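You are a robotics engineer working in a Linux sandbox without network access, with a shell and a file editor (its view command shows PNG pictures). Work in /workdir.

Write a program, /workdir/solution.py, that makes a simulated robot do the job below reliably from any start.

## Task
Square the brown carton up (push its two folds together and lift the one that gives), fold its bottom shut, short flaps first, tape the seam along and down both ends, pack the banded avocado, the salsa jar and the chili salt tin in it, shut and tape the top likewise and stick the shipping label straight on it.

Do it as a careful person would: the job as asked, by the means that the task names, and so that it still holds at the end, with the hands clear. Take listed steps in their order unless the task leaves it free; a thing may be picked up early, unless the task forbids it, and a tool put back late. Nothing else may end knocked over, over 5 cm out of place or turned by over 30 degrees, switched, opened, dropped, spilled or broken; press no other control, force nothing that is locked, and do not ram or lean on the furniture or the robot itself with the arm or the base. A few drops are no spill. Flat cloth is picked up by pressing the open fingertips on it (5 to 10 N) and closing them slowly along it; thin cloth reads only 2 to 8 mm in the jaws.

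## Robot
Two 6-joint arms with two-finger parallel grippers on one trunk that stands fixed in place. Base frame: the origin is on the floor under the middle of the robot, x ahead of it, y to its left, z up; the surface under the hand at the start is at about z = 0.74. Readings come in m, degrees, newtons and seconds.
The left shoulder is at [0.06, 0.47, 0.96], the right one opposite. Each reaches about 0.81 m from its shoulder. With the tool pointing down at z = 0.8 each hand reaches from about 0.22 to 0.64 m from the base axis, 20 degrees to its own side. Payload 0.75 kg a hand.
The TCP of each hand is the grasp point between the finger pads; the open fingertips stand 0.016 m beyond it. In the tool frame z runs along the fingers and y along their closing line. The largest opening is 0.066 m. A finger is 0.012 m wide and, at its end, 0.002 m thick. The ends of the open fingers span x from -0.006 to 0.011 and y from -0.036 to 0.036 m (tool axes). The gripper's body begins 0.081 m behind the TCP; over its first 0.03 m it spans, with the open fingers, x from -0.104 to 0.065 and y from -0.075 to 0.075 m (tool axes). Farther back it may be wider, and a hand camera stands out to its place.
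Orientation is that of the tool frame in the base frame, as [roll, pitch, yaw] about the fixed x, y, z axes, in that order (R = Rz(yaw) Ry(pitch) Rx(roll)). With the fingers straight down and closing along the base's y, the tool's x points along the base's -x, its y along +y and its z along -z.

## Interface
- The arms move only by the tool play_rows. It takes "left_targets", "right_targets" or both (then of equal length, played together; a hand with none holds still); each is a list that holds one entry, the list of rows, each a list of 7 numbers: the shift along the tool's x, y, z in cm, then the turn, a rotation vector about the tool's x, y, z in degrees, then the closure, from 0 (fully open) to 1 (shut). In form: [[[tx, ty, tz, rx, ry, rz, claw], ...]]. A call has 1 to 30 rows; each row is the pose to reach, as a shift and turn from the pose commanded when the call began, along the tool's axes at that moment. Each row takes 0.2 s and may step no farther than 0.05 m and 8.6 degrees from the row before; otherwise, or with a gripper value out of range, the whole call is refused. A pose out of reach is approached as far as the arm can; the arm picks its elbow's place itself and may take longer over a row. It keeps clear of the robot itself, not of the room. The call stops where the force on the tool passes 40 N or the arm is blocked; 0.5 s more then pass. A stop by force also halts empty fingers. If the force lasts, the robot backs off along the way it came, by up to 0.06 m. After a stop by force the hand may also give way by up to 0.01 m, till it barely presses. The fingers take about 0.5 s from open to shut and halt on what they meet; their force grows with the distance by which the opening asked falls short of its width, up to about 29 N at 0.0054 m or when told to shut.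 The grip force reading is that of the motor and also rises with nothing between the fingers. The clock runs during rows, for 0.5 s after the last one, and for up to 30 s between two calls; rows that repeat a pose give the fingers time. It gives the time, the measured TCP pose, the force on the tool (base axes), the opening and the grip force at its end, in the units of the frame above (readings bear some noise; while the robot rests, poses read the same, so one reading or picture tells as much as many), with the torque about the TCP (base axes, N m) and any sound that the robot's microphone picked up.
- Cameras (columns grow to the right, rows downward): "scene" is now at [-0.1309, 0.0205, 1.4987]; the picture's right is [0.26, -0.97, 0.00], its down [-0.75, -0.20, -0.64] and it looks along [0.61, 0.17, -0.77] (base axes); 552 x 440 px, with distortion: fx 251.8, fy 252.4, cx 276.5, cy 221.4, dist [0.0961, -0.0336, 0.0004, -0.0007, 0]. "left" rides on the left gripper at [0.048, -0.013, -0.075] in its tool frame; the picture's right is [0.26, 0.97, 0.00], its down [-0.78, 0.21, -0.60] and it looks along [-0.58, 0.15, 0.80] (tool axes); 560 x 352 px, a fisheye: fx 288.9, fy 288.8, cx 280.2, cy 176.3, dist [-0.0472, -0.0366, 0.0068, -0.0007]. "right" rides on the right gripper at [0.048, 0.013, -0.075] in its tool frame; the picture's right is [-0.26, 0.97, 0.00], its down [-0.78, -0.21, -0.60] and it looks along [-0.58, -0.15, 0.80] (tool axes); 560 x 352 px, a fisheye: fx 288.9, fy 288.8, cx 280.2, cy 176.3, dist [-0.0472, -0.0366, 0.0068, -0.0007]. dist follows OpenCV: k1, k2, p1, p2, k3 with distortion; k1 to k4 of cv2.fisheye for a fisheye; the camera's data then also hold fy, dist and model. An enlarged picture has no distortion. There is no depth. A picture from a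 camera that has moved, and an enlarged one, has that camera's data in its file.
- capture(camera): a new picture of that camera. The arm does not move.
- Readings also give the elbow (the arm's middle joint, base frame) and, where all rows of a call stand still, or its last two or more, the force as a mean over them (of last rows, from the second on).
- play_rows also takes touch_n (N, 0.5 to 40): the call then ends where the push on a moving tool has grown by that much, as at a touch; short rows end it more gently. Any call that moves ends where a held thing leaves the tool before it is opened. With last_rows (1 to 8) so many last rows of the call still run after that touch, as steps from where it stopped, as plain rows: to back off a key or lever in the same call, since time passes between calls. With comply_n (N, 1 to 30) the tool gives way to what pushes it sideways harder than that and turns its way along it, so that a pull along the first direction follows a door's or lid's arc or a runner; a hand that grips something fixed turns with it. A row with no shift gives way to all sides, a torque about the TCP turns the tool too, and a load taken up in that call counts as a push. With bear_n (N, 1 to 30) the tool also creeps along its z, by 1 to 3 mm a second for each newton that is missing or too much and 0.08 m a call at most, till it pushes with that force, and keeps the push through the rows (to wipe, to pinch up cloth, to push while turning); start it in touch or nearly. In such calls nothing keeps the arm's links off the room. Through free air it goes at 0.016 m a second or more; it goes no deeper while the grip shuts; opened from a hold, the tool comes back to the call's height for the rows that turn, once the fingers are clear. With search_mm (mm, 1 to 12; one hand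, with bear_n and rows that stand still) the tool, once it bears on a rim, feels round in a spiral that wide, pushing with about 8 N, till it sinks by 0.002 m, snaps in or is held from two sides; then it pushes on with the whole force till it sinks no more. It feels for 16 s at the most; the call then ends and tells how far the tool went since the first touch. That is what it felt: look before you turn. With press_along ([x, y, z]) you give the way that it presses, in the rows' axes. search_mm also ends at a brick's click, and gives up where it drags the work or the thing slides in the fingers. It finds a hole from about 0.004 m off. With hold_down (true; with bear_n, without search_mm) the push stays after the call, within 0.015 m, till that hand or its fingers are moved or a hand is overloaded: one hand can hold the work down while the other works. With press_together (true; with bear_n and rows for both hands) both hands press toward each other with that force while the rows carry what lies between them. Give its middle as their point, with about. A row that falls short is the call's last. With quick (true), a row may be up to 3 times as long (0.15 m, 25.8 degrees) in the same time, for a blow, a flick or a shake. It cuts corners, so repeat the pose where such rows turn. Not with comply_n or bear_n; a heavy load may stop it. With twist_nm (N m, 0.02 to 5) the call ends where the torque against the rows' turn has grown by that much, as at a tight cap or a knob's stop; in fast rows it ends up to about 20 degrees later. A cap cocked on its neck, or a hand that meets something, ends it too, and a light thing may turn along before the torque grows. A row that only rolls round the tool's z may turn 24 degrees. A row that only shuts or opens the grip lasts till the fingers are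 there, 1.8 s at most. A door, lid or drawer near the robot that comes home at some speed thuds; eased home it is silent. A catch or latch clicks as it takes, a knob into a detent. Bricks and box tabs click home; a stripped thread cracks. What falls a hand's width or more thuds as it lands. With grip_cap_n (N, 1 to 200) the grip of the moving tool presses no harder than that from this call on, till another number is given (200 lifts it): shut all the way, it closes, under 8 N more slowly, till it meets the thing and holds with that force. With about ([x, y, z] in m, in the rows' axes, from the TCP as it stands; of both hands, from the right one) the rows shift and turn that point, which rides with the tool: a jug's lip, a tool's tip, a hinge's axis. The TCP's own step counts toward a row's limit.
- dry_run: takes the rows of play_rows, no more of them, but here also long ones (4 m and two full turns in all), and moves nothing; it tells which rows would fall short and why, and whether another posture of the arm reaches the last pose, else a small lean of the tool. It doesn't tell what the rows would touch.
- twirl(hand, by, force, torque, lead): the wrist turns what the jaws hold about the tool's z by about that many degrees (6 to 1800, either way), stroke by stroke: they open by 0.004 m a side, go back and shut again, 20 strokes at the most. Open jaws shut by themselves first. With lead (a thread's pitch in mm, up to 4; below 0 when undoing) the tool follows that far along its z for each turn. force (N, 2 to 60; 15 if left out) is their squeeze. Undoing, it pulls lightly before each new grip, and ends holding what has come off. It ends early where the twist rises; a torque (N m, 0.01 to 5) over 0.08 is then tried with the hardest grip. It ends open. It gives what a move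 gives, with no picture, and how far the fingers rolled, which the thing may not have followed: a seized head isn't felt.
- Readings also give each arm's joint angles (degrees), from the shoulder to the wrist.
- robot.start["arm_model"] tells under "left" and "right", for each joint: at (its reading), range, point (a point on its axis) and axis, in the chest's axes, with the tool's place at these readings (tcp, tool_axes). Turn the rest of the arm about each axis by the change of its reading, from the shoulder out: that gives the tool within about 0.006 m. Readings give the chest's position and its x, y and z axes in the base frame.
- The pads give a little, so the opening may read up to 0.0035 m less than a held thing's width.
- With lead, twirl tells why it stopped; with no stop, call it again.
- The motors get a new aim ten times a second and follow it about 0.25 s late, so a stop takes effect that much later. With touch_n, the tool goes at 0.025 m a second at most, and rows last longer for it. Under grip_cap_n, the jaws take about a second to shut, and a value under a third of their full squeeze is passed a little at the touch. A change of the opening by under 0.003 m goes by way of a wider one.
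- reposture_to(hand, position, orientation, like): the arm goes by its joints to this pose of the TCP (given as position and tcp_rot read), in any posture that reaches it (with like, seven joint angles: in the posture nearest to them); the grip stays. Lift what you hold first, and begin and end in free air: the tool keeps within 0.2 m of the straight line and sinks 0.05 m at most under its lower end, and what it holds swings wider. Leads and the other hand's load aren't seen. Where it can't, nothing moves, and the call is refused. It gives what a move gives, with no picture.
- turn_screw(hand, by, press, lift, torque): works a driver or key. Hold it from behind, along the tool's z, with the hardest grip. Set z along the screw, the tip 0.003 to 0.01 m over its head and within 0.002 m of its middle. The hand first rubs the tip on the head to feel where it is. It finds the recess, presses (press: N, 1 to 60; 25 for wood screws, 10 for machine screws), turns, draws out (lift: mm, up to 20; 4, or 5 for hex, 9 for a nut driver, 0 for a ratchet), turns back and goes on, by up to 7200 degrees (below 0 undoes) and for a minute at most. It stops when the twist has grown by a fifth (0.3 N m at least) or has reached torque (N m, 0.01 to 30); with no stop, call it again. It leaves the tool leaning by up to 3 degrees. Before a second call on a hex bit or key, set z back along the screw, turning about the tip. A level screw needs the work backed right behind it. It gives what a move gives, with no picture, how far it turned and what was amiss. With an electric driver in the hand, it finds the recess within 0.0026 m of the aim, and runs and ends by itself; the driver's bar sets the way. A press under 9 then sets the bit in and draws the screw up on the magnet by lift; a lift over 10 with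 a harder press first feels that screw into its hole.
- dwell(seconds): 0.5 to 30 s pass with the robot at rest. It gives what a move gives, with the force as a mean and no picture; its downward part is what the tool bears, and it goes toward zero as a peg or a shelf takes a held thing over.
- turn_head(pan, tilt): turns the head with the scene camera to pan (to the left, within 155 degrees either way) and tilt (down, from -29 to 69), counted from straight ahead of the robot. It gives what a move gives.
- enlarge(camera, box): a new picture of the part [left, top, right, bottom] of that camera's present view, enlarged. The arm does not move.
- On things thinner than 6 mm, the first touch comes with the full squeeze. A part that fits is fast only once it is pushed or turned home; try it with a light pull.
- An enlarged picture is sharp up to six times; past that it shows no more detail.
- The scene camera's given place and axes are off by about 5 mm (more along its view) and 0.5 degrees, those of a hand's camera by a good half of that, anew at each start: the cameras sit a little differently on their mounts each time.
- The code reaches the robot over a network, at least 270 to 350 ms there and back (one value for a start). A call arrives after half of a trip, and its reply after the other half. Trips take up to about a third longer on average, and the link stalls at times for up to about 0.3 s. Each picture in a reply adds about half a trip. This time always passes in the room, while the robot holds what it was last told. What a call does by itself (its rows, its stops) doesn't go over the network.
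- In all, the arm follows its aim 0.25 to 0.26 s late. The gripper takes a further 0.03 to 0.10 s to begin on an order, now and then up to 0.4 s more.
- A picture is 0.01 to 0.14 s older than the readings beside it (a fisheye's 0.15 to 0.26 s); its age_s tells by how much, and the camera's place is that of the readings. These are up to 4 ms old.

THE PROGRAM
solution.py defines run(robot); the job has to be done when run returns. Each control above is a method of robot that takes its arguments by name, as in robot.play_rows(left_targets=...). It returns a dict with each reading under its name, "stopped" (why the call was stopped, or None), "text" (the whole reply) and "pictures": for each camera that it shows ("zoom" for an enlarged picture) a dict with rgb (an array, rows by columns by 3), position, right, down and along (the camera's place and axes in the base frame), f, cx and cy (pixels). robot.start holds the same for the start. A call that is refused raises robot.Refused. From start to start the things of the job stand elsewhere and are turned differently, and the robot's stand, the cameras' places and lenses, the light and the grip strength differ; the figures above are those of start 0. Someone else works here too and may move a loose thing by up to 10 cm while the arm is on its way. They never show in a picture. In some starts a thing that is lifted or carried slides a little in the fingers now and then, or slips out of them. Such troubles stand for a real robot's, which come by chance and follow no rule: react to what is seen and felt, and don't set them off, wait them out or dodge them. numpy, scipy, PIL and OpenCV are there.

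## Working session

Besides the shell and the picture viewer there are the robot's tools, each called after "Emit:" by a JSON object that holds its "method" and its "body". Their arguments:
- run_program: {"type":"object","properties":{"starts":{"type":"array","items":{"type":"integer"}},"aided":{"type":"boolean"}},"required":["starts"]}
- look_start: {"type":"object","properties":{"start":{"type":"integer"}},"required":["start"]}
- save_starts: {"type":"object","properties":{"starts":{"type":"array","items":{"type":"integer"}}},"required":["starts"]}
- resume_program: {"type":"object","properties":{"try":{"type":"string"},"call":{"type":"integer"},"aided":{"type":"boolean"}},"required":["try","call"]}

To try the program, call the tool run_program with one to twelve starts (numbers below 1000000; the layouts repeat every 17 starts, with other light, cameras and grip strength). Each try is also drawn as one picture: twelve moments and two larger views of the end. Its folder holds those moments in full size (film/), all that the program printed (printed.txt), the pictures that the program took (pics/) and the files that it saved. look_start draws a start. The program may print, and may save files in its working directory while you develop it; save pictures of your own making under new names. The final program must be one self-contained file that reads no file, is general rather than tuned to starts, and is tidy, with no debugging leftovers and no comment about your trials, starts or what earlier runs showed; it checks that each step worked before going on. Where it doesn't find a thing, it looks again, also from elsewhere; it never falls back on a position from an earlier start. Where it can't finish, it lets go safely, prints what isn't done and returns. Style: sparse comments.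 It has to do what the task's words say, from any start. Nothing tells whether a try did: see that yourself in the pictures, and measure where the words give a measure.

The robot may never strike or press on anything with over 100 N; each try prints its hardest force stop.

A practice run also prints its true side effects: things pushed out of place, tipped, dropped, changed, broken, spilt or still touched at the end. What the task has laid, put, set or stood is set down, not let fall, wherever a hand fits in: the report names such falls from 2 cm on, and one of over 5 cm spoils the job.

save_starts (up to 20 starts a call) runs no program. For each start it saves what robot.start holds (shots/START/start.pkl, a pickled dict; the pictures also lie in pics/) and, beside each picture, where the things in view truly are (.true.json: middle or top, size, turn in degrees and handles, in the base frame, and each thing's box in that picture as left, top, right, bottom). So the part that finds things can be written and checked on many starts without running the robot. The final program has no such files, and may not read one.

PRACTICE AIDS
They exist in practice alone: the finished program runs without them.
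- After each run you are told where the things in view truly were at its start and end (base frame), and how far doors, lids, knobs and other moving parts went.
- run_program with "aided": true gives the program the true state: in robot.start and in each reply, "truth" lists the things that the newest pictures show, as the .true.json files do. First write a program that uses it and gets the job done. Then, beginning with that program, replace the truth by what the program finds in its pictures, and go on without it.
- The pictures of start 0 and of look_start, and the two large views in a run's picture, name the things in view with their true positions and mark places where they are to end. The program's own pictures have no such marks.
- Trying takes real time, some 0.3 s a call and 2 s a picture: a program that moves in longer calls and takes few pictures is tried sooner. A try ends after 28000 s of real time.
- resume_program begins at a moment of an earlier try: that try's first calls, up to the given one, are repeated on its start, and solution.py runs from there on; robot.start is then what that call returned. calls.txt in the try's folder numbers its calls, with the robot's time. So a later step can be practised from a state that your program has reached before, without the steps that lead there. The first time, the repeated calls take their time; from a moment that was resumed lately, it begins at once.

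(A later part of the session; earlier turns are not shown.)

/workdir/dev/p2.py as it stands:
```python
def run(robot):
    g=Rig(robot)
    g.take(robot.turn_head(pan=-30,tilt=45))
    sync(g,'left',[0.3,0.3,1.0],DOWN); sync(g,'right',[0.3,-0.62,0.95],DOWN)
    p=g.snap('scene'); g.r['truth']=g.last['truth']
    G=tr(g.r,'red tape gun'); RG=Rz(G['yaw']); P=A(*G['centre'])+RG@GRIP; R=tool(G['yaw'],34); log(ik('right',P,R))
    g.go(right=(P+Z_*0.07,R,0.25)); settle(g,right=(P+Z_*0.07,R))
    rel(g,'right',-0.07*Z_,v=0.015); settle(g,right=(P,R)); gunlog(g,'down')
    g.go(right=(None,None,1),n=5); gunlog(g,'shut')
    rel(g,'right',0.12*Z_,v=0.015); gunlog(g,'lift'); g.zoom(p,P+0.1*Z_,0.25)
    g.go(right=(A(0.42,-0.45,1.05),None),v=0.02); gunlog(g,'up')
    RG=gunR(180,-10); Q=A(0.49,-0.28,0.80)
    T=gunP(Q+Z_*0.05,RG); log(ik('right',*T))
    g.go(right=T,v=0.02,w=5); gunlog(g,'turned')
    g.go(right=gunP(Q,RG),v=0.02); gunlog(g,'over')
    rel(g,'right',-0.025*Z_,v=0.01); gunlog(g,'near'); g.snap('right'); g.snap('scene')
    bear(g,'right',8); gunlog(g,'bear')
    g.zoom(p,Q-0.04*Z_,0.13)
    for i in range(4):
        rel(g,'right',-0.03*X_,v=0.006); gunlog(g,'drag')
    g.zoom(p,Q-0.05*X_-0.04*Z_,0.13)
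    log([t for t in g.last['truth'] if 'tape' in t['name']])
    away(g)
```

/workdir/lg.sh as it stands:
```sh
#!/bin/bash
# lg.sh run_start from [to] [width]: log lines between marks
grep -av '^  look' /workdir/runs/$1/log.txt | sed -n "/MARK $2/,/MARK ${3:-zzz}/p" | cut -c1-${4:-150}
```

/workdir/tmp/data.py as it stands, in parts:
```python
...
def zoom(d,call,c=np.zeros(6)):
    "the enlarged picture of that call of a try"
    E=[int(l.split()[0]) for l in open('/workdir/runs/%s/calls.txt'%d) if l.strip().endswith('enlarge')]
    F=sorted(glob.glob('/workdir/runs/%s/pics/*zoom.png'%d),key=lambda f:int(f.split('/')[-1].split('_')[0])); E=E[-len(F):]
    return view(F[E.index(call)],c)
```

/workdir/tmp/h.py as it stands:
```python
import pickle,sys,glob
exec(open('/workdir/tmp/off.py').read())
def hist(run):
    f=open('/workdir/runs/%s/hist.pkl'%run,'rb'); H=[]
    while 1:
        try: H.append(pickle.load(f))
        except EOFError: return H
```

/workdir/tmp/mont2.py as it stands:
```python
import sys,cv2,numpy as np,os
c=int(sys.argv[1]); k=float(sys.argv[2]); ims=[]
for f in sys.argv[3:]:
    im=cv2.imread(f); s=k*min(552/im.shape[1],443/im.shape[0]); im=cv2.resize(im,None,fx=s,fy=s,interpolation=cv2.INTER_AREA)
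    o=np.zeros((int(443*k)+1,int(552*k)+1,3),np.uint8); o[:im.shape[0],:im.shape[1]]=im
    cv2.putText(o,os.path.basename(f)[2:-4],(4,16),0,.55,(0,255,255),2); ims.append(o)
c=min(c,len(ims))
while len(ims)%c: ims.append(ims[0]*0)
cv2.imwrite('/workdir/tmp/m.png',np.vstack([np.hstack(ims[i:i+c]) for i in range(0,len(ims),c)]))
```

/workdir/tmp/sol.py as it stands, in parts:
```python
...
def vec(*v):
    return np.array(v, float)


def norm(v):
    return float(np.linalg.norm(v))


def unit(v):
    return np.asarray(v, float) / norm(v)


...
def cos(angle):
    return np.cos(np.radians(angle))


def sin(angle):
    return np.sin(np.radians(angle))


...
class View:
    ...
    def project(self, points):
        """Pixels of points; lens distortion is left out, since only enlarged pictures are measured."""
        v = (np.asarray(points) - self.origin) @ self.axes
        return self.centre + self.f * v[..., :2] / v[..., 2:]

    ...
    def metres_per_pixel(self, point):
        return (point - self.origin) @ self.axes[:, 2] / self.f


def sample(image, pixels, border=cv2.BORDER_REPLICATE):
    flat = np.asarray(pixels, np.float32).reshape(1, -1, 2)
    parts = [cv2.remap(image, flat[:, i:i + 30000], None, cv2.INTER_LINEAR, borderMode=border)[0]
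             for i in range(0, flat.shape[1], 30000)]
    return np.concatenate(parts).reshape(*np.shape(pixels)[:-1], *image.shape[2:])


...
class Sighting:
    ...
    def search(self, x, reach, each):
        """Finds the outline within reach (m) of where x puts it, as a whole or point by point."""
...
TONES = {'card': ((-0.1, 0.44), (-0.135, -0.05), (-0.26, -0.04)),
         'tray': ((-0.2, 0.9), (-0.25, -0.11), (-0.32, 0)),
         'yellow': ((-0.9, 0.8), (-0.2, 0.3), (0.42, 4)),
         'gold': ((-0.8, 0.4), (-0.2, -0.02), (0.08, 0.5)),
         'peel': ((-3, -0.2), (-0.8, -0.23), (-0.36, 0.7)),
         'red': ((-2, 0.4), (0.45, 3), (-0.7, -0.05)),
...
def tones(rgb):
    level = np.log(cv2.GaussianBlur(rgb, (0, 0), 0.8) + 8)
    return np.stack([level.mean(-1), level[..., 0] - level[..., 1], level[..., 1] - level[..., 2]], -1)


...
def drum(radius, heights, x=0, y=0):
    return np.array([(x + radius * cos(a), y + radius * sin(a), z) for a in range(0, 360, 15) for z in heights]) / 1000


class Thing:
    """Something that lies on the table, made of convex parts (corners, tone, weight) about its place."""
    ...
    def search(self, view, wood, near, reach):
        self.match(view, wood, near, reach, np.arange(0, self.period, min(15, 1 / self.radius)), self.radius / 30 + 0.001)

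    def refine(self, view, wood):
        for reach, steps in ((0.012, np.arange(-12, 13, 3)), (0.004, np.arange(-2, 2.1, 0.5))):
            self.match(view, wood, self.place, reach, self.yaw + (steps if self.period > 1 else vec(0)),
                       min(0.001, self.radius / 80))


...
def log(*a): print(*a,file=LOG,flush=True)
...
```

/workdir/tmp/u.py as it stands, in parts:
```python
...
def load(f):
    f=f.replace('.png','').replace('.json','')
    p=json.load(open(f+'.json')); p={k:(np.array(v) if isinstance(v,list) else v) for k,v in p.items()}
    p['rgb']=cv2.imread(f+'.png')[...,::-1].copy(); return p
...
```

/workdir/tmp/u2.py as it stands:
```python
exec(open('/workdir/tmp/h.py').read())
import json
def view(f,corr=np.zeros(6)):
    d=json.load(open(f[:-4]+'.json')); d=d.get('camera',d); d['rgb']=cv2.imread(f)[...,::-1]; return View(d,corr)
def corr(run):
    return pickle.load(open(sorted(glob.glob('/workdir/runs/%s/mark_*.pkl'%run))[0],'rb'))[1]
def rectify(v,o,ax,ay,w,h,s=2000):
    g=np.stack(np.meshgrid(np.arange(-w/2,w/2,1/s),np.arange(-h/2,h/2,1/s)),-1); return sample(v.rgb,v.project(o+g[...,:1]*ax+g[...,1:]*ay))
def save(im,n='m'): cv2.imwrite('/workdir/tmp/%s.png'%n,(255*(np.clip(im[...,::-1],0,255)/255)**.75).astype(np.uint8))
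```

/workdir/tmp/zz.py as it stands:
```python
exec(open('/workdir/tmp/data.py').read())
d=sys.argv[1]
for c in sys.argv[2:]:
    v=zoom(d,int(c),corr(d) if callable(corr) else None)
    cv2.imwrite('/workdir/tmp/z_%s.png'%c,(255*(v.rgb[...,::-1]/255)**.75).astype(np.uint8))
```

```bash
cd /workdir; ./lg.sh 082_start61 fold_bottom END 200 | cut -c1-220 | head -90
```

```text
MARK fold_bottom call 198 t 412 20:17:28
  pinch 21.7 r(398,-625,759)e(3,-1,0)F(-3,1,4) C(358,-226,861) y-33 t90 ft=2
  gunfit 0.71 b55 (-52,-18,-2) goal (417,-348,895) est (419,-347,898) true (416,-353,898) dR (0,-0,1) grip (-51,-19,-4) F (2,0,0) g21.7 C(358,-226,861) y-33 t90 fb=49 kb=50 lb=87 ft=2 w=89
  sight_gun True
  hold_flaps_shut l(346,-132,917)e(-5,-1,-2)F(1,-7,20) r(420,-384,1073)e(-1,-0,0)F(-0,0,-4) C(360,-224,861) y-33 t90 lb=90 w=89 fb=90 kb=90 kt=2
   t goal (140,0,-50) est (142,-1,-45) true (142,-5,-44) dR (3,-0,0) grip (-51,-17,-6) F (-16,-1,-10) g21.7 C(359,-224,861) y-33 t90 lb=90 w=89 fb=90 kb=90 kt=2
   #222 heard: rip
   t goal (115,0,-36) est (96,4,-34) true (115,-5,-43) dR (-0,-2,7) grip (-53,-16,-5) F (26,-1,-2) g23.2 C(359,-224,861) y-33 t90 lb=90 w=89 fb=90 kb=90 kt=2
   #223 heard: rip
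   t goal (86,0,26) est (88,-2,27) true (92,2,24) dR (7,0,1) grip (-54,-18,-3) F (20,3,3) g21.7 C(359,-224,861) y-33 t90 lb=90 w=89 fb=90 kb=90 kt=2
   #224 heard: rip, rip, rip
   t goal (-10,0,12) est (-7,-3,11) true (-6,-10,10) dR (-0,-1,0) grip (-53,-18,-3) F (9,4,7) g21.7 C(359,-224,861) y-33 t90 lb=90 w=89 fb=90 kb=90 kt=2
   #226 heard: rip, rip
   t goal (-74,0,12) est (-74,-4,5) true (-65,-6,10) dR (0,-1,2) grip (-52,-20,0) F (-0,-8,-4) g21.7 C(359,-224,861) y-33 t90 w=89 kb=90 lb=90 fb=90 kt=2
   #229 heard: rip
   t goal (-119,-0,-5) est (-117,0,-6) true (-116,0,-0) dR (-0,-1,1) grip (-51,-21,2) F (-1,2,0) g21.7 C(357,-228,861) y-33 t90 kb=90 w=89 lb=90 fb=90 kt=-2 ft=4
   #230 heard: rip
   t goal (-115,0,-58) est (-117,10,-23) true (-109,0,4) dR (-0,-4,7) grip (-49,-20,2) F (-13,10,13) g23.2 C(357,-228,861) y-33 t90 kb=90 w=89 lb=90 fb=90 kt=-2 ft=3
   t goal (-115,0,-62) est (-124,28,-12) true (-105,-2,7) dR (-5,-10,7) grip (-48,-20,1) F (-14,17,23) g23.2 C(358,-229,861) y-33 t90 kb=90 w=89 lb=90 fb=90 kt=-2 ft=3
  run_tape True
   #236 heard: snap
  release r(403,-625,761)e(4,-3,4)F(-2,2,-2) C(359,-227,861) y-33 t90
  carton (403,-163,912) y-32.1 s-3.2 (86,56,86,29) 0.43 err(5,3) y+0.8 |  fb=90 rb=90 w=89 lb=90 kb=90
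  carton (403,-163,912) y-32.2 s-2.5 (90,90,90,90) 0.54 err(5,3) y+0.8 |  fb=90 rb=90 w=89 lb=90 kb=90
  tape_shows False
  pinch 21.7 r(399,-617,759)e(2,-1,0)F(-4,2,3) C(359,-227,861) y-33 t90 fb=90
  gunfit 0.72 b55 (-52,-17,-2) goal (416,-348,895) est (419,-347,898) true (418,-352,898) dR (2,-0,1) grip (-52,-19,-5) F (-1,-1,0) g21.7 C(359,-227,861) y-33 t90 fb=90 w=89 kb=90 lb=90
  sight_gun True
  hold_flaps_shut l(350,-128,917)e(-2,3,-2)F(-3,7,18) r(421,-385,1072)e(0,-1,-1)F(-1,-0,-3) C(358,-230,861) y-33 t90 lb=90 w=89 kb=90 fb=90 kt=-2 ft=4
   t goal (140,-0,-50) est (143,-0,-43) true (143,-4,-43) dR (2,-1,0) grip (-52,-17,-5) F (-16,-2,-10) g21.7 C(358,-230,861) y-33 t90 lb=90 w=89 kb=90 fb=90 kt=-2 ft=4
   #273 heard: rip
   t goal (116,0,-36) est (96,5,-34) true (115,-1,-44) dR (-0,-1,7) grip (-53,-15,-5) F (21,-1,-4) g22.9 C(358,-231,861) y-33 t90 lb=90 w=89 kb=90 fb=90 kt=-3 ft=4
   #274 heard: rip
   t goal (86,-0,26) est (89,-1,25) true (91,-11,22) dR (-3,-2,1) grip (-54,-17,-5) F (20,3,4) g21.7 C(357,-231,861) y-33 t90 lb=90 w=89 kb=90 fb=90 kt=-3 ft=4
   #275 heard: rip, rip, rip
   t goal (-10,-0,12) est (-10,-4,12) true (-9,-9,10) dR (1,-1,0) grip (-54,-18,-3) F (9,4,7) g21.7 C(357,-231,861) y-33 t90 lb=90 w=89 kb=90 fb=90 kt=-3 ft=4
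   #277 heard: rip, rip
   t goal (-74,0,12) est (-75,-5,5) true (-63,-8,11) dR (1,-1,3) grip (-53,-21,-0) F (-0,-9,-4) g21.7 C(360,-228,861) y-33 t90 w=89 kb=90 lb=90 fb=90
   #280 heard: rip
   t goal (-119,-0,-5) est (-117,-1,-6) true (-115,-2,-0) dR (0,-1,1) grip (-50,-21,2) F (-1,2,0) g21.7 C(359,-229,861) y-33 t90 kb=90 w=89 lb=90 fb=90 ft=2
   #281 heard: rip
   t goal (-116,-0,-58) est (-117,11,-24) true (-108,-0,4) dR (-0,-5,8) grip (-50,-20,2) F (-13,11,13) g23.2 C(360,-229,861) y-33 t90 kb=90 w=89 lb=90 fb=90 ft=2
   t goal (-116,-0,-62) est (-123,26,-11) true (-108,-1,3) dR (-1,-9,5) grip (-47,-20,2) F (-14,15,23) g22.6 C(360,-229,861) y-33 t90 kb=90 w=89 lb=90 fb=90 ft=2
  run_tape True
   #288 heard: snap
  release r(403,-624,761)e(4,-2,5)F(-2,1,-1) C(362,-227,861) y-33 t90 w=89
  carton (405,-164,912) y-32.0 s-2.5 (90,90,90,90) 0.53 err(4,3) y+0.8 |  fb=90 rb=90 lb=90 w=89 kb=90
  carton (405,-164,912) y-32.0 s-2.5 (90,90,90,90) 0.53 err(4,3) y+0.8 |  fb=90 rb=90 lb=90 w=89 kb=90
  tape_shows False
  pinch 21.7 r(397,-616,758)e(2,-0,-1)F(-4,4,2) C(362,-227,861) y-33 t90 fb=90
  gunfit 0.73 b55 (-52,-17,-2) goal (418,-350,895) est (419,-350,898) true (417,-357,898) dR (2,-1,1) grip (-51,-19,-5) F (-0,-0,2) g21.7 C(362,-227,861) y-33 t90 fb=90 kb=90 lb=90 w=89
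  sight_gun True
  hold_flaps_shut l(351,-131,917)e(-3,2,-2)F(-1,-2,21) r(423,-386,1073)e(-1,-1,0)F(-1,0,-2) C(359,-233,861) y-33 t90 lb=90 w=89 kb=90 fb=90 kt=-3 ft=5
   t goal (140,0,-50) est (143,-1,-44) true (141,-8,-42) dR (-0,-1,-0) grip (-51,-16,-7) F (-16,-2,-9) g21.7 C(359,-233,861) y-33 t90 lb=90 w=89 kb=90 fb=90 kt=-3 ft=5
   #322 heard: rip
   t goal (115,0,-36) est (97,5,-34) true (116,-4,-43) dR (-0,-2,6) grip (-52,-16,-6) F (20,-1,-4) g22.9 C(359,-233,861) y-33 t90 lb=90 w=89 kb=90 fb=90 kt=-3 ft=5
   #323 heard: rip
   t goal (86,0,26) est (89,-1,26) true (90,-12,23) dR (-3,-2,1) grip (-54,-17,-6) F (19,3,3) g21.7 C(359,-233,861) y-33 t90 lb=90 w=89 kb=90 fb=90 kt=-3 ft=5
   #324 heard: rip, rip, rip
   t goal (-10,-0,12) est (-8,-4,11) true (-6,-11,10) dR (-3,-1,0) grip (-53,-18,-5) F (10,4,7) g21.7 C(359,-232,861) y-33 t90 lb=90 w=89 kb=90 fb=90 kt=-3 ft=4
   #326 heard: rip, rip
   t goal (-74,-0,12) est (-74,-4,5) true (-67,-7,9) dR (-0,-1,1) grip (-52,-20,-1) F (-1,-7,-3) g21.7 C(362,-229,861) y-33 t90 w=89 kb=90 lb=90 fb=90
   #329 heard: rip
   t goal (-118,0,-5) est (-116,-0,-6) true (-114,-0,0) dR (0,-1,1) grip (-50,-21,1) F (-0,-0,-0) g21.7 C(360,-232,861) y-33 t90 kb=90 w=89 lb=90 fb=90 kt=-2 ft=4
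   #330 heard: rip
   t goal (-115,-0,-58) est (-116,10,-22) true (-108,-0,4) dR (-0,-4,7) grip (-49,-20,1) F (-14,11,13) g23.2 C(361,-233,861) y-33 t90 kb=90 w=89 lb=90 fb=90 kt=-2 ft=4
   t goal (-116,-0,-62) est (-125,26,-12) true (-104,-3,7) dR (-4,-9,7) grip (-48,-19,1) F (-15,14,22) g23.5 C(361,-233,861) y-33 t90 kb=90 w=89 lb=90 fb=90 kt=-2 ft=4
  run_tape True
   #337 heard: snap
  release r(404,-624,760)e(5,-2,4)F(1,-0,-5) C(363,-229,861) y-33 t90 fb=90
  carton (407,-166,912) y-31.8 s-2.9 (90,90,90,90) 0.52 err(4,3) y+0.9 |  fb=90 rb=90 lb=90 w=89 kb=90
  carton (407,-166,912) y-31.8 s-2.9 (90,90,90,90) 0.52 err(4,3) y+0.9 |  fb=90 rb=90 lb=90 w=89 kb=90
  tape_shows False
  pinch 21.7 r(397,-618,760)e(3,-2,0)F(-2,1,4) C(363,-229,861) y-33 t90 fb=90
  gunfit 0.73 b57 (-58,-17,2) goal (434,-348,890) est (432,-349,893) true (432,-356,892) dR (1,-0,1) grip (-58,-19,-1) F (-0,0,1) g21.7 C(363,-229,861) y-33 t90 fb=90 kb=90 lb=90 w=89
  sight_gun True
  hold_flaps_shut l(353,-132,916)e(-2,2,-2)F(-2,0,22) r(424,-388,1072)e(-2,-2,-1)F(-2,1,-2) C(360,-234,861) y-33 t90 lb=90 w=89 kb=90 fb=90 kt=-3 ft=5
   t goal (140,-0,-50) est (142,1,-44) true (144,-10,-44) dR (-2,-2,1) grip (-57,-17,-2) F (-18,-1,-10) g21.7 C(360,-235,861) y-33 t90 lb=90 w=89 kb=90 fb=90 kt=-3 ft=5
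   #371 heard: rip
   t goal (116,-0,-36) est (96,5,-34) true (116,-2,-42) dR (0,-1,6) grip (-58,-16,-2) F (27,-1,1) g22.9 C(360,-235,861) y-33 t90 lb=90 w=89 kb=90 fb=90 kt=-4 ft=5
   #372 heard: rip
   t goal (86,-0,26) est (88,-3,27) true (90,-3,24) dR (5,-0,1) grip (-60,-17,-0) F (22,3,5) g21.7 C(360,-235,861) y-33 t90 lb=90 w=89 kb=90 fb=90 kt=-4 ft=5
   #373 heard: rip, rip, rip
   t goal (-10,0,12) est (-8,-3,11) true (-8,-11,10) dR (-3,-1,0) grip (-59,-17,-0) F (9,4,8) g21.7 C(360,-235,861) y-33 t90 lb=90 w=89 kb=90 fb=90 kt=-4 ft=5
   #375 heard: rip, rip
   t goal (-74,-0,12) est (-75,-5,4) true (-66,-7,9) dR (-0,-1,2) grip (-57,-20,4) F (-1,-9,-6) g21.7 C(363,-231,861) y-33 t90 w=89 kb=90 lb=90 fb=90
   #378 heard: rip
   t goal (-119,0,-5) est (-116,-1,-6) true (-115,-1,-1) dR (0,-1,1) grip (-57,-21,5) F (-2,1,0) g21.7 C(361,-233,861) y-33 t90 kb=90 w=89 lb=90 fb=90 kt=-2 ft=3
   #379 heard: rip
   t goal (-116,0,-58) est (-117,11,-23) true (-108,1,3) dR (-0,-4,7) grip (-55,-20,6) F (-13,10,13) g23.2 C(363,-233,861) y-32 t90 kb=90 w=89 lb=90 fb=90 ft=3
```

```bash
cd /workdir; cat tmp/tz.py; for r in 080 081 082; do python3 tmp/tz.py $r; done
```

```text
import re,sys,glob
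for d in sorted(sum([glob.glob('runs/%s_start*'%r) for r in sys.argv[1:]],[])):
    cur=[];snd='';step=''
    for l in open(d+'/log.txt',errors='ignore'):
        if 'gunfit' in l: cur=[];snd=''
        m=re.search(r'^   t goal.*est \((.*?)\) true \((.*?)\) dR \((.*?)\) grip \((.*?)\)',l)
        if 'heard' in l: snd+=''.join(w[0] for w in re.findall('rip|snap',l))
        if m:
            e,t,r,g=[[int(x) for x in s.split(',')] for s in m.groups()]; cur.append((e,t,snd)); snd=''
        if 'run_tape' in l and len(cur)==9: print(d[5:8],d[14:],*['s%d e(%d,%d) t(%d,%d) %-5s'%(k,cur[k][0][0],cur[k][0][2],cur[k][1][0],cur[k][1][2],cur[k][2]) for k in (2,5,6,7)],l.split()[1][0],end=' ')
        if 'run_tape' in l and 'False' in l: print()
        if 'tape_shows' in l: print(l.split()[1][0])
080 34 s2 e(85,23) t(87,15) r     s5 e(-122,-10) t(-122,-11) r     s6 e(-113,-61) t(-122,-73) r     s7 e(-113,-59) t(-133,-71)       T T
080 34 s2 e(85,21) t(90,11) sr    s5 e(-123,-9) t(-122,-11) rr    s6 e(-113,-54) t(-122,-69) rsr   s7 e(-111,-51) t(-129,-64)       T T
080 35 s2 e(87,21) t(84,20) rr    s5 e(-119,-8) t(-125,-11) rr    s6 e(-111,-60) t(-122,-70) r     s7 e(-109,-58) t(-127,-65)       T T
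080 35 s2 e(85,22) t(87,18) rr    s5 e(-119,-9) t(-122,-8) rr    s6 e(-112,-53) t(-120,-61) rsr   s7 e(-106,-51) t(-126,-61) rs    T T
080 37 s2 e(85,23) t(91,23) r     s5 e(-121,-9) t(-123,-13) r     s6 e(-109,-60) t(-117,-71) r     s7 e(-107,-59) t(-124,-68)       T T
080 37 s2 e(85,23) t(89,23) r     s5 e(-120,-10) t(-122,-16) rr    s6 e(-110,-54) t(-117,-66) rsr   s7 e(-103,-51) t(-120,-62) r     T T
081 43 s2 e(84,22) t(89,19) rr    s5 e(-119,-8) t(-121,-9) rr    s6 e(-109,-60) t(-116,-67) rr    s7 e(-108,-60) t(-120,-64)       T T
081 43 s2 e(85,22) t(88,20) r     s5 e(-119,-11) t(-120,-11) rr    s6 e(-109,-54) t(-114,-60) rsr   s7 e(-106,-54) t(-119,-60) rrs   T T
081 45 s2 e(85,26) t(86,23) r     s5 e(-121,-7) t(-117,-4) rr    s6 e(-81,-24) t(-65,13) rr    s7 e(-66,-25) t(-27,12) rr    T F
081 45 s2 e(85,25) t(89,21) r     s5 e(-120,-7) t(-116,-5)       s6 e(-109,-56) t(-112,-64) rr    s7 e(-107,-56) t(-120,-64)       T T
081 45 s2 e(85,21) t(91,17) r     s5 e(-118,-9) t(-114,-6) r     s6 e(-110,-52) t(-113,-59) rsr   s7 e(-106,-53) t(-117,-60) rs    T T
081 46 s2 e(85,21) t(86,20) rr    s5 e(-119,-10) t(-124,-13) r     s6 e(-111,-60) t(-118,-71) r     s7 e(-107,-59) t(-125,-68)       T T
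081 46 s2 e(85,22) t(87,21) r     s5 e(-119,-7) t(-121,-9) r     s6 e(-109,-52) t(-119,-66) rsr   s7 e(-103,-51) t(-122,-62) r     T T
081 47 s2 e(86,21) t(90,20) r     s5 e(-118,-9) t(-116,-9) r     s6 e(-105,-59) t(-113,-73) r     s7 e(-107,-58) t(-121,-66)       T T
081 47 s2 e(85,21) t(90,19) rr    s5 e(-117,-9) t(-116,-8) r     s6 e(-105,-53) t(-113,-67) rsr   s7 e(-104,-52) t(-117,-60) s     T T
081 48 s2 e(85,20) t(82,19) r     s5 e(-120,-9) t(-125,-14) rr    s6 e(-107,-60) t(-120,-76) r     s7 e(-108,-59) t(-131,-72)       T T
081 48 s2 e(84,22) t(84,18)       s5 e(-119,-9) t(-123,-13)       s6 e(-107,-52) t(-119,-68) r     s7 e(-103,-52) t(-126,-66)       F 
081 48 s2 e(84,21) t(84,18)       s5 e(-119,-8) t(-124,-12)       s6 e(-107,-52) t(-119,-68) r     s7 e(-103,-51) t(-125,-63)       F 
081 48 s2 e(84,21) t(83,20)       s5 e(-119,-9) t(-125,-14)       s6 e(-105,-53) t(-120,-70) r     s7 e(-101,-50) t(-124,-62)       F 
081 49 s2 e(88,19) t(89,13) rr    s5 e(-118,-13) t(-115,-18) r     s6 e(-107,-64) t(-116,-84) r     s7 e(-112,-61) t(-130,-75)       T T
081 49 s2 e(85,22) t(83,23) r     s5 e(-119,-8) t(-123,-12) r     s6 e(-105,-52) t(-115,-66) rsr   s7 e(-102,-53) t(-122,-64) r     T T
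081 50 s2 e(86,21) t(87,14) r     s5 e(-118,-11) t(-120,-15) rr    s6 e(-106,-61) t(-116,-81) r     s7 e(-110,-59) t(-129,-73)       T T
081 50 s2 e(84,23) t(90,12) sr    s5 e(-118,-9) t(-142,-4)       s6 e(-88,-48) t(-123,-38)       s7 e(-95,-55) t(-128,-35)       F 
081 50 s2 e(92,27) t(95,11) srr   s5 e(-123,-7) t(-117,-14) r     s6 e(-106,-53) t(-120,-87) srsr  s7 e(-111,-50) t(-136,-74) r     T F
081 50 s2 e(84,22) t(89,13) srr   s5 e(-119,-10) t(-124,-18)       s6 e(-99,-51) t(-118,-71) s     s7 e(-102,-54) t(-130,-64)       F 
081 56 s2 e(89,26) t(95,19) r     s5 e(-119,-5) t(-116,-3) rr    s6 e(-112,-59) t(-116,-67) rr    s7 e(-110,-57) t(-123,-64)       T T
081 56 s2 e(85,22) t(87,16) r     s5 e(-122,-8) t(-118,-7) rr    s6 e(-116,-55) t(-118,-63) rsr   s7 e(-111,-51) t(-124,-62) r     T T
082 57 s2 e(85,21) t(90,19) r     s5 e(-119,-10) t(-120,-16) rr    s6 e(-109,-61) t(-114,-73) r     s7 e(-109,-59) t(-123,-69)       T T
082 57 s2 e(85,22) t(91,22) r     s5 e(-119,-10) t(-120,-12) r     s6 e(-109,-53) t(-115,-63) rsr   s7 e(-104,-53) t(-118,-61) rs    T T
082 58 s2 e(86,22) t(92,21) r     s5 e(-119,-9) t(-116,-8) rr    s6 e(-110,-59) t(-114,-68) r     s7 e(-108,-59) t(-120,-66)       T T
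082 58 s2 e(84,22) t(90,19) r     s5 e(-116,-10) t(-114,-10) rr    s6 e(-110,-51) t(-114,-60) rsr   s7 e(-105,-52) t(-115,-60) rs    T T
082 60 s2 e(85,22) t(88,15) r     s5 e(-120,-10) t(-119,-15) rr    s6 e(-110,-61) t(-116,-75) r     s7 e(-111,-57) t(-124,-68)       T T
082 60 s2 e(85,22) t(88,13) sr    s5 e(-119,-9) t(-119,-15) r     s6 e(-111,-53) t(-117,-68) rsr   s7 e(-108,-52) t(-123,-65)       T T
F
F
F
F
F
082 62 s2 e(84,27) t(88,20) r     s5 e(-120,-8) t(-111,-1) rr    s6 e(-112,-58) t(-109,-58) rr    s7 e(-109,-58) t(-112,-62) s     T T
082 62 s2 e(85,22) t(90,16) rr    s5 e(-120,-10) t(-114,-4) rr    s6 e(-114,-55) t(-114,-56) rrsr  s7 e(-109,-55) t(-119,-60) rs    T T
082 67 s2 e(85,21) t(88,19) r     s5 e(-118,-10) t(-122,-11) rr    s6 e(-107,-59) t(-117,-69) r     s7 e(-108,-60) t(-126,-67)       T T
082 67 s2 e(85,23) t(84,18) r     s5 e(-118,-10) t(-119,-14) rr    s6 e(-109,-52) t(-117,-65) rsr   s7 e(-107,-52) t(-123,-64) r     T T
082 73 s2 e(86,22) t(90,14) r     s5 e(-120,-9) t(-117,-7) r     s6 e(-110,-60) t(-119,-75) r     s7 e(-112,-57) t(-125,-66)       T T
```

```bash
cd /workdir; ./lg.sh 082_start73 turn_over END 200 | cut -c1-200 | head -60; grep -a 'look' runs/082_start73/log.txt | tail -14;  python3 tmp/zz.py 082_start73 399 400 401; python3 tmp/mont2.py 2 0.7 tmp/z_399.png tmp/z_400.png tmp/z_401.png
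```

```text
MARK turn_over call 333 t 776 20:27:34
  pick_up True
  carton (399,-304,843) y-31.2 s-0.2 (6,-3,1,-1) 0.54 err(1,-2) y+0.4 |  ft=-2 rt=7 w=90 fb=90 lb=90 kb=90
  lower True
  release r(390,-254,775)e(2,0,-1)F(3,-0,2) C(435,-241,792) y-31 t90 fb=90 lb=90 w=90 kb=90 ft=-2 rb=90
   in tin ('(-35,40,763)', 'y-119 t0')
  pick_up True
  carton (399,-304,843) y-31.3 s-1.1 (8,-3,2,-0) 0.57 err(1,-2) y+0.3 |  ft=-2 rt=7 w=90 kb=90 rb=90 fb=90
  lower True
  release r(382,-324,774)e(-4,-3,-2)F(2,1,1) C(436,-239,792) y-31 t90 w=90 kb=90 fb=90 lb=90 rb=90 ft=-5
   in avocado ('(-4,-19,771)', 'y74 t0')
  pick_up True
  lower True
  release l(372,33,802)e(1,1,0)F(0,-2,4)  ft=-5 w=90 kb=90 fb=90 lb=90
FAILED pack_goods Failed('the jar was not found') 
 l(293,468,1062)e(-1,-2,-0)F(5,-0,3) r(291,-468,1063)e(-3,2,1)F(5,-1,5) C(437,-238,792) y-31 t90 rt=7 w=90 ft=-5 kb=90 lb=90
  look flat carton (370,-277,750) y-79 0.86 err(2,-2) y-0
  look flat carton (370,-277,750) y-79 0.86 err(2,-2) y-0
  look flat carton (370,-277,750) y-79 0.78 err(2,-2) y-0
  look tape gun (441,-640,769) y4 0.76 err(5,-2) y-1
  look tape gun (441,-640,769) y4 0.73 err(5,-2) y-1
  look tin (432,6,777) y0 0.85 err(3,-2) y+0
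  look tin (432,6,777) y0 0.87 err(3,-2) y+0
  look avocado (374,64,772) y-106 0.74 err(3,-1) y-3
  look avocado (374,64,772) y-106 0.77 err(3,-1) y-3
  look jar (450,94,811) y0 0.82 err(1,-1) y+0
  look jar (451,94,811) y0 0.77 err(2,-1) y+0
  look jar NO
  look jar NO
  look jar NO
```

View /workdir/tmp/m.png

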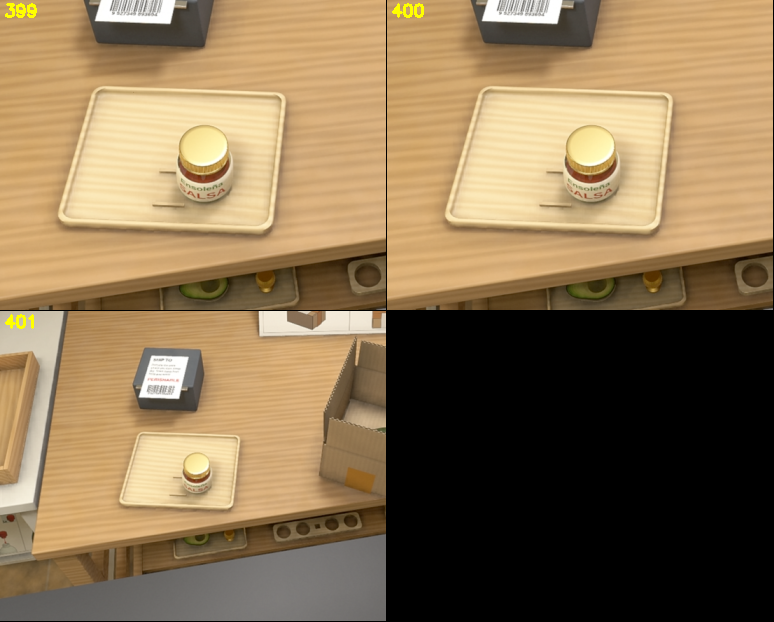

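```bash
cd /workdir; tail -22 runs/082_start73/calls.txt | cut -c1-150; cat tmp/data.py | head -50
```

```text
383 875.6 s play_rows
384 876.7 s play_rows
385 877.8 s play_rows
386 879.9 s play_rows
387 882.1 s play_rows
388 884.0 s play_rows
389 885.8 s play_rows
390 888.4 s play_rows
391 889.7 s play_rows
392 890.7 s play_rows
393 894.0 s play_rows
394 896.0 s play_rows
395 898.3 s play_rows
396 899.7 s play_rows
397 904.6 s play_rows
398 909.3 s play_rows
399 909.6 s enlarge
400 910.2 s enlarge
401 910.7 s enlarge
402 911.3 s enlarge
403 913.9 s turn_head
404 914.2 s capture
exec(open('/workdir/tmp/u2.py').read())
def truth(s):
    T={}
    for f in glob.glob('/workdir/shots/%d/pics/*.true.json'%(s%17)): T.update({t['name']:t for t in json.load(open(f))['things']})
    for d in ('030_start%d'%(s%17),'063_start%d'%(s%17+17)):
        for f in glob.glob('/workdir/runs/%s/mark_*.pkl'%d): T={**pickle.load(open(f,'rb'))[5],**T} if len(pickle.load(open(f,'rb')))>5 else T
    G={9:(.421,-.494,4),10:(.421,-.6,24),11:(.395,-.406,26),12:(.446,-.469,0),13:(.519,-.506,7),14:(.443,-.361,18),15:(.421,-.516,25),16:(.426,-.591,14),5:(.497,-.593,16),6:(.447,-.459,16),7:(.427,-.574,16)}
    if s%17 in G: g=G[s%17]; T['red tape gun']=dict(centre=[g[0],g[1],.769],yaw=g[2])
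    if 'brown carton' not in T and 'brown carton inside' in T:
        t=T['brown carton inside']; T['brown carton']=dict(centre=vec(*t['top'][:2],.742)+rz(t['yaw'])[:,1]*.045,yaw=t['yaw'])
    return T
def pics(s,c=True):
    d='063_start%d'%s; F=sorted(glob.glob('/workdir/runs/%s/pics/*zoom.png'%d))[17:]; k=corr(d) if c else np.zeros(6)
    return dict(zip(('L','M','R','tray','label','gun','flat'),[view(f,k) for f in F]))
def zoom(d,call,c=np.zeros(6)):
    "the enlarged picture of that call of a try"
    E=[int(l.split()[0]) for l in open('/workdir/runs/%s/calls.txt'%d) if l.strip().endswith('enlarge')]
    F=sorted(glob.glob('/workdir/runs/%s/pics/*zoom.png'%d),key=lambda f:int(f.split('/')[-1].split('_')[0])); E=E[-len(F):]
    return view(F[E.index(call)],c)
```

```bash
cd /workdir; cat tmp/u2.py | head -40; cat tmp/p2.py; cat > tmp/j1.py <<'E'
exec(open('/workdir/tmp/data.py').read())
d='082_start73'
wood=pickle.load(open('runs/%s/scene_cal.pkl'%d,'rb'))[0]; c=corr(d)
v=zoom(d,399,c)
P=vec(.372,.033,.811)
g=np.array([[P+vec(x,y,0)/1000 for y in range(18,-19,-6)] for x in range(18,-19,-6)])
t=sample(tones(v.rgb),v.project(g))-wood
np.set_printoptions(precision=2,suppress=True,linewidth=150)
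for k in range(3): print(t[...,k])
print(sample(v.rgb,v.project(g))[3])
for z in range(0,66,4):
    p=P-Z*z/1000+unit((v.origin-P)*vec(1,1,0))*(.0215 if z<12 else .025)
    print(z,sample(tones(v.rgb),v.project(p[None]))[0]-wood)
im=cv2.resize(v.rgb[120:330,200:400],None,fx=3,fy=3,interpolation=cv2.INTER_CUBIC); cv2.imwrite('tmp/a.png',im[...,::-1])
E
python3 tmp/j1.py
```

```text
exec(open('/workdir/tmp/h.py').read())
import json
def view(f,corr=np.zeros(6)):
    d=json.load(open(f[:-4]+'.json')); d=d.get('camera',d); d['rgb']=cv2.imread(f)[...,::-1]; return View(d,corr)
def corr(run):
    return pickle.load(open(sorted(glob.glob('/workdir/runs/%s/mark_*.pkl'%run))[0],'rb'))[1]
def rectify(v,o,ax,ay,w,h,s=2000):
    g=np.stack(np.meshgrid(np.arange(-w/2,w/2,1/s),np.arange(-h/2,h/2,1/s)),-1); return sample(v.rgb,v.project(o+g[...,:1]*ax+g[...,1:]*ay))
def save(im,n='m'): cv2.imwrite('/workdir/tmp/%s.png'%n,(255*(np.clip(im[...,::-1],0,255)/255)**.75).astype(np.uint8))
exec(open('/workdir/tmp/data.py').read())
import time
def fake(s):
    T=truth(s); sc=Scene.__new__(Scene); sc.things=known_things(); sc.carton=None
    sc.rig=type('R',(),dict(side=-[.735,.765,.735,.685,.765,.765,.765,.765,.78,.78,.845,.735,.78,.83,.685,.83,.815][s%17]+.01))
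    for n,tn in (('tray','goods tray'),('avocado','banded avocado'),('jar','salsa jar'),('tin','chili salt tin'),('label','shipping label'),('tape gun','red tape gun'),('flat carton','brown carton')):
        if tn not in T: continue
        t=sc.things[n]; t.yaw=T[tn]['yaw']+90*(n=='label'); t.place=vec(*T[tn]['centre'][:2],t.height)+rz(t.yaw)[:,0]*{'avocado':-.0055,'flat carton':.07}.get(n,0)
    return sc
[[ 0.41  0.39  0.01  0.19  0.25  0.14  0.42]
 [ 0.39 -0.02  0.34  0.36  0.38  0.4   0.35]
 [ 0.44  0.29  0.36  0.38  0.41  0.43  0.44]
 [ 0.32  0.36  0.39  0.41  0.43  0.45  0.46]
 [ 0.36  0.37  0.41  0.43  0.46  0.47  0.49]
 [-0.58  0.32  0.43  0.46  0.48  0.49  0.51]
 [-0.75 -0.13  0.5   0.48  0.49  0.52  0.62]]
[[-0.15 -0.14 -0.11 -0.12 -0.14 -0.11 -0.16]
 [-0.14 -0.1  -0.16 -0.17 -0.17 -0.18 -0.16]
 [-0.17 -0.14 -0.17 -0.18 -0.19 -0.2  -0.21]
 [-0.12 -0.16 -0.18 -0.19 -0.2  -0.21 -0.23]
 [-0.14 -0.17 -0.19 -0.2  -0.22 -0.23 -0.25]
 [-0.07 -0.15 -0.2  -0.22 -0.24 -0.25 -0.26]
 [ 0.1   0.01 -0.25 -0.24 -0.26 -0.27 -0.28]]
[[-0.14 -0.13  0.08  0.09  0.08  0.08 -0.15]
 [-0.13  0.12  0.05  0.04  0.02  0.01  0.03]
 [-0.17  0.07  0.04  0.02 -0.   -0.02 -0.03]
 [-0.09  0.04  0.02 -0.01 -0.02 -0.04 -0.05]
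 [-0.13  0.03 -0.   -0.02 -0.04 -0.06 -0.08]
 [ 0.09  0.06 -0.03 -0.04 -0.06 -0.09 -0.11]
 [ 0.04  0.34 -0.1  -0.08 -0.09 -0.15 -0.42]]
[[239.73 201.78 135.17]
 [246.69 217.84 125.58]
 [249.75 223.   132.  ]
 [252.29 227.36 137.36]
 [253.   232.25 142.69]
 [254.51 235.59 147.79]
 [254.3  239.   152.23]]
0 [ 0.59 -0.28 -0.32]
4 [ 0.13 -0.18 -0.17]
8 [-0.25  0.04  0.43]
12 [-0.23 -0.04  0.12]
16 [-0.83  0.3   0.01]
20 [-0.99  0.56  0.19]
24 [-0.81  0.5   0.11]
28 [ 0.36 -0.17 -0.28]
32 [ 0.32 -0.21 -0.26]
36 [-0.3  -0.27 -0.02]
40 [ 0.1  -0.17 -0.17]
44 [-0.17  0.02 -0.14]
48 [-0.16  0.03 -0.16]
52 [-0.23 -0.02 -0.13]
56 [-0.12 -0.14 -0.17]
60 [-0.68 -0.11 -0.02]
64 [-0.19 -0.11 -0.11][ WARN:0@0.673] global loadsave.cpp:1063 imwrite_ Unsupported depth image for selected encoder is fallbacked to CV_8U.
```

```bash
cd /workdir; cat > tmp/j2.py <<'E'
exec(open('/workdir/tmp/data.py').read())
import re
out={'jar':[],'tin':[],'avocado':[]}
for d in sorted(glob.glob('runs/07[6-9]_start*')+glob.glob('runs/08[0-9]_start*')):
    r=d[5:]
    if not os.path.exists(d+'/scene_cal.pkl'): continue
    wood=pickle.load(open(d+'/scene_cal.pkl','rb'))[0]; c=corr(r)
    L=open(d+'/log.txt',errors='ignore').read()
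    F=sorted(glob.glob(d+'/pics/*zoom.png'),key=lambda f:int(f.split('/')[-1].split('_')[0]))
    V=[]
    for f in F:
        j=json.load(open(f[:-4]+'.json')); j=j.get('camera',j); j['rgb']=np.zeros((440,552,3)); V.append((f,View(j,c)))
    for n in out:
        seen=[]
        for m in re.finditer(r'look %s \((.*?)\) y(\S+) (\S+) err\((.*?)\) y(\S+)'%n,L):
            p=vec(*map(float,m[1].split(',')))/1000; e=vec(*map(float,m[4].split(',')),0)/1000
            if any(norm(p-q)<.01 for q in seen): continue
            seen.append(p)
            near=[(f,v.metres_per_pixel(p)*220) for f,v in V if norm(v.project(p)-vec(276,220))<25]
            small=[f for f,s in near if s<.1]; big=[f for f,v in V if .11<v.metres_per_pixel(p)*220<.2 and norm((v.project(p)-vec(276,220))/vec(276,220))<.7]
            if small: out[n].append(dict(run=r,small=small[0],big=[f for f in big if f<=small[0]][-1:],p=p,true=p-e,c=c,wood=wood,score=float(m[3]),yaw=float(m[2])))
r='082_start73'; F=sorted(glob.glob('runs/%s/pics/*zoom.png'%r),key=lambda f:int(f.split('/')[-1].split('_')[0]))
out['jar'].append(dict(run=r,small=F[-4],big=[F[-4]],p=vec(.372,.033,.811),true=vec(.370,.034,.811),c=corr(r),wood=pickle.load(open('runs/%s/scene_cal.pkl'%r,'rb'))[0],score=0,yaw=0))
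pickle.dump(out,open('tmp/goods.pkl','wb'))
for n in out: print(n,len(out[n]),np.sort([o['score'] for o in out[n]])[:8])
tiles=[]
for o in out['jar']:
    v=view(o['small'],o['c']); u=v.project(o['p']-Z*.02); s=.045/v.metres_per_pixel(o['p'])
    g=np.stack(np.meshgrid(np.linspace(-.8,.8,80),np.linspace(-1,1,100)),-1)*s+u
    tiles.append(sample(v.rgb,g))
while len(tiles)%12: tiles.append(tiles[0]*0)
cv2.imwrite('tmp/m.png',np.vstack([np.hstack(tiles[i:i+12]) for i in range(0,len(tiles),12)])[...,::-1].astype(np.uint8))
E
python3 tmp/j2.py
```

```text
jar 38 [0.   0.47 0.47 0.48 0.61 0.77 0.81 0.81]
tin 36 [0.81 0.84 0.85 0.85 0.85 0.85 0.85 0.86]
avocado 43 [0.69 0.7  0.7  0.7  0.7  0.7  0.71 0.71]
```

View /workdir/tmp/m.png

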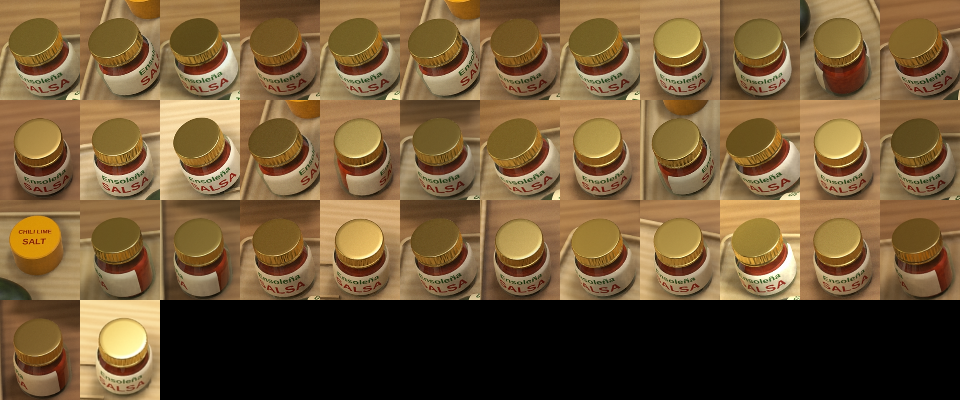

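```bash
cd /workdir; cat > tmp/j3.py <<'E'
exec(open('/workdir/tmp/data.py').read())
D=[o for i,o in enumerate(pickle.load(open('tmp/goods.pkl','rb'))['jar']) if i!=24]
np.set_printoptions(precision=2,suppress=True,linewidth=170)
A=[];B=[]
for o in D:
    v=view(o['small'],o['c']); T=tones(v.rgb)-o['wood']; P=o['p']
    A.append(np.median(sample(T,v.project(P+drum(12,(0,)))),0)); B.append(np.median(sample(T,v.project(P+np.array([(24*cos(a),24*sin(a),-20) for a in range(150,221,10)])/1000)),0))
A=np.array(A);B=np.array(B); print(A[np.argsort(A[:,0])][[0,1,2,10,20,-8,-7,-6,-5,-4,-3,-2,-1]]); print(np.percentile(B,(0,10,50,90,100),axis=0))
def test(parts,tag):
    R=[]
    for o in D:
        t=Thing('jar',.811,parts,1); sb=np.nan; eb=0
        if o['big']:
            t.search(view(o['big'][0],o['c']),o['wood'],o['p']+vec(.03,-.02,0),.12); sb=t.score; eb=norm((t.place-o['p'])[:2])*1000
        t.place=o['p']+vec(.004,-.003,0); t.refine(view(o['small'],o['c']),o['wood']); R.append((sb,eb,t.score,*((t.place-o['true'])[:2]*1000),norm((t.place-o['p'])[:2])*1000))
    R=np.array(R); print(tag,'search',np.sort(R[:,0])[:4],'eb',np.sort(R[:,1])[-3:],'refine',np.sort(R[:,2])[:5],'err',R[:,3:5].mean(0),R[:,3:5].std(0),'d',np.sort(R[:,5])[-4:], R[-1])
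old=[(drum(21.5, (0,)), 'gold', 1), (drum(22, (-32,)), 'yellow', -0.5),(drum(25, (-14,)), 'red', 0)]
test(old,'old')
TONES['salsa']=((-3,-0.2),(0.2,1.5),(-0.4,0.6))
band=np.array([(24*cos(a),24*sin(a),z) for a in range(150,221,10) for z in(-19,-24)])/1000
for g in (((-0.8, 0.4), (-0.2, -0.02), (0.08, 0.5)),((-0.9, 0.7), (-0.25, -0.02), (-0.02, 0.5)),((-0.9, 0.7), (-0.26, -0.02), (-0.06, 0.5))):
    TONES['gold']=g
    test(old,str(g))
    test([(drum(21.5, (0,)), 'gold', .8),(band,'salsa',.4), (drum(22, (-32,)), 'yellow', -0.5),(drum(25, (-14,)), 'red', 0)],' band')
E
python3 tmp/j3.py
```

```text
[[-0.5  -0.05  0.4 ]
 [-0.49 -0.05  0.39]
 [-0.46 -0.06  0.32]
 [-0.31 -0.08  0.35]
 [-0.2  -0.09  0.25]
 [ 0.16 -0.13  0.15]
 [ 0.17 -0.13  0.17]
 [ 0.27 -0.14  0.15]
 [ 0.3  -0.14  0.1 ]
 [ 0.32 -0.17  0.08]
 [ 0.35 -0.15  0.09]
 [ 0.38 -0.14  0.11]
 [ 0.41 -0.19 -0.  ]]
[[-1.06  0.34 -0.07]
 [-0.92  0.4  -0.04]
 [-0.83  0.45  0.05]
 [-0.72  0.57  0.15]
 [-0.48  0.61  0.25]]
old search [0.07 0.43 0.45 0.45] eb [ 4.71  4.71 21.19] refine [0.07 0.47 0.47 0.48 0.61] err [0.14 0.37] [3.96 3.26] d [ 3.81  4.29  4.29 13.2 ] [ 0.07 21.19  0.07  9.88  9.59 13.2 ]
((-0.8, 0.4), (-0.2, -0.02), (0.08, 0.5)) search [0.07 0.43 0.45 0.45] eb [ 4.71  4.71 21.19] refine [0.07 0.47 0.47 0.48 0.61] err [0.14 0.37] [3.96 3.26] d [ 3.81  4.29  4.29 13.2 ] [ 0.07 21.19  0.07  9.88  9.59 13.2 ]
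 band search [0.28 0.58 0.6  0.62] eb [2.96 3.94 4.71] refine [0.35 0.68 0.68 0.7  0.82] err [-0.45 -0.08] [3.46 2.97] d [3.81 3.81 4.29 4.29] [ 0.28  3.94  0.35  0.66 -4.49  3.73]
((-0.9, 0.7), (-0.25, -0.02), (-0.02, 0.5)) search [0.42 0.69 0.71 0.71] eb [2.22 2.22 4.81] refine [0.46 0.76 0.76 0.76 0.76] err [ 0.05 -0.  ] [3.47 2.94] d [3.33 3.33 3.81 4.29] [ 0.42  4.81  0.46  2.12 -4.    3.  ]
 band search [0.59 0.72 0.78 0.79] eb [2.68 2.96 3.94] refine [0.67 0.85 0.86 0.89 0.89] err [-0.41 -0.11] [3.38 3.01] d [3.81 4.06 4.29 4.29] [ 0.59  3.94  0.67  1.15 -4.97  4.06]
((-0.9, 0.7), (-0.26, -0.02), (-0.06, 0.5)) search [0.6  0.62 0.64 0.65] eb [2.68 3.94 4.71] refine [0.65 0.67 0.67 0.68 0.68] err [ 0.13 -0.04] [3.35 2.93] d [3.45 3.49 4.29 4.38] [ 0.6   3.94  0.65  2.12 -4.49  3.49]
 band search [0.7  0.74 0.74 0.74] eb [2.68 2.96 3.94] refine [0.82 0.83 0.84 0.84 0.86] err [-0.39 -0.13] [3.39 3.02] d [3.91 4.06 4.29 4.29] [ 0.74  3.94  0.82  1.15 -4.97  4.06]
```

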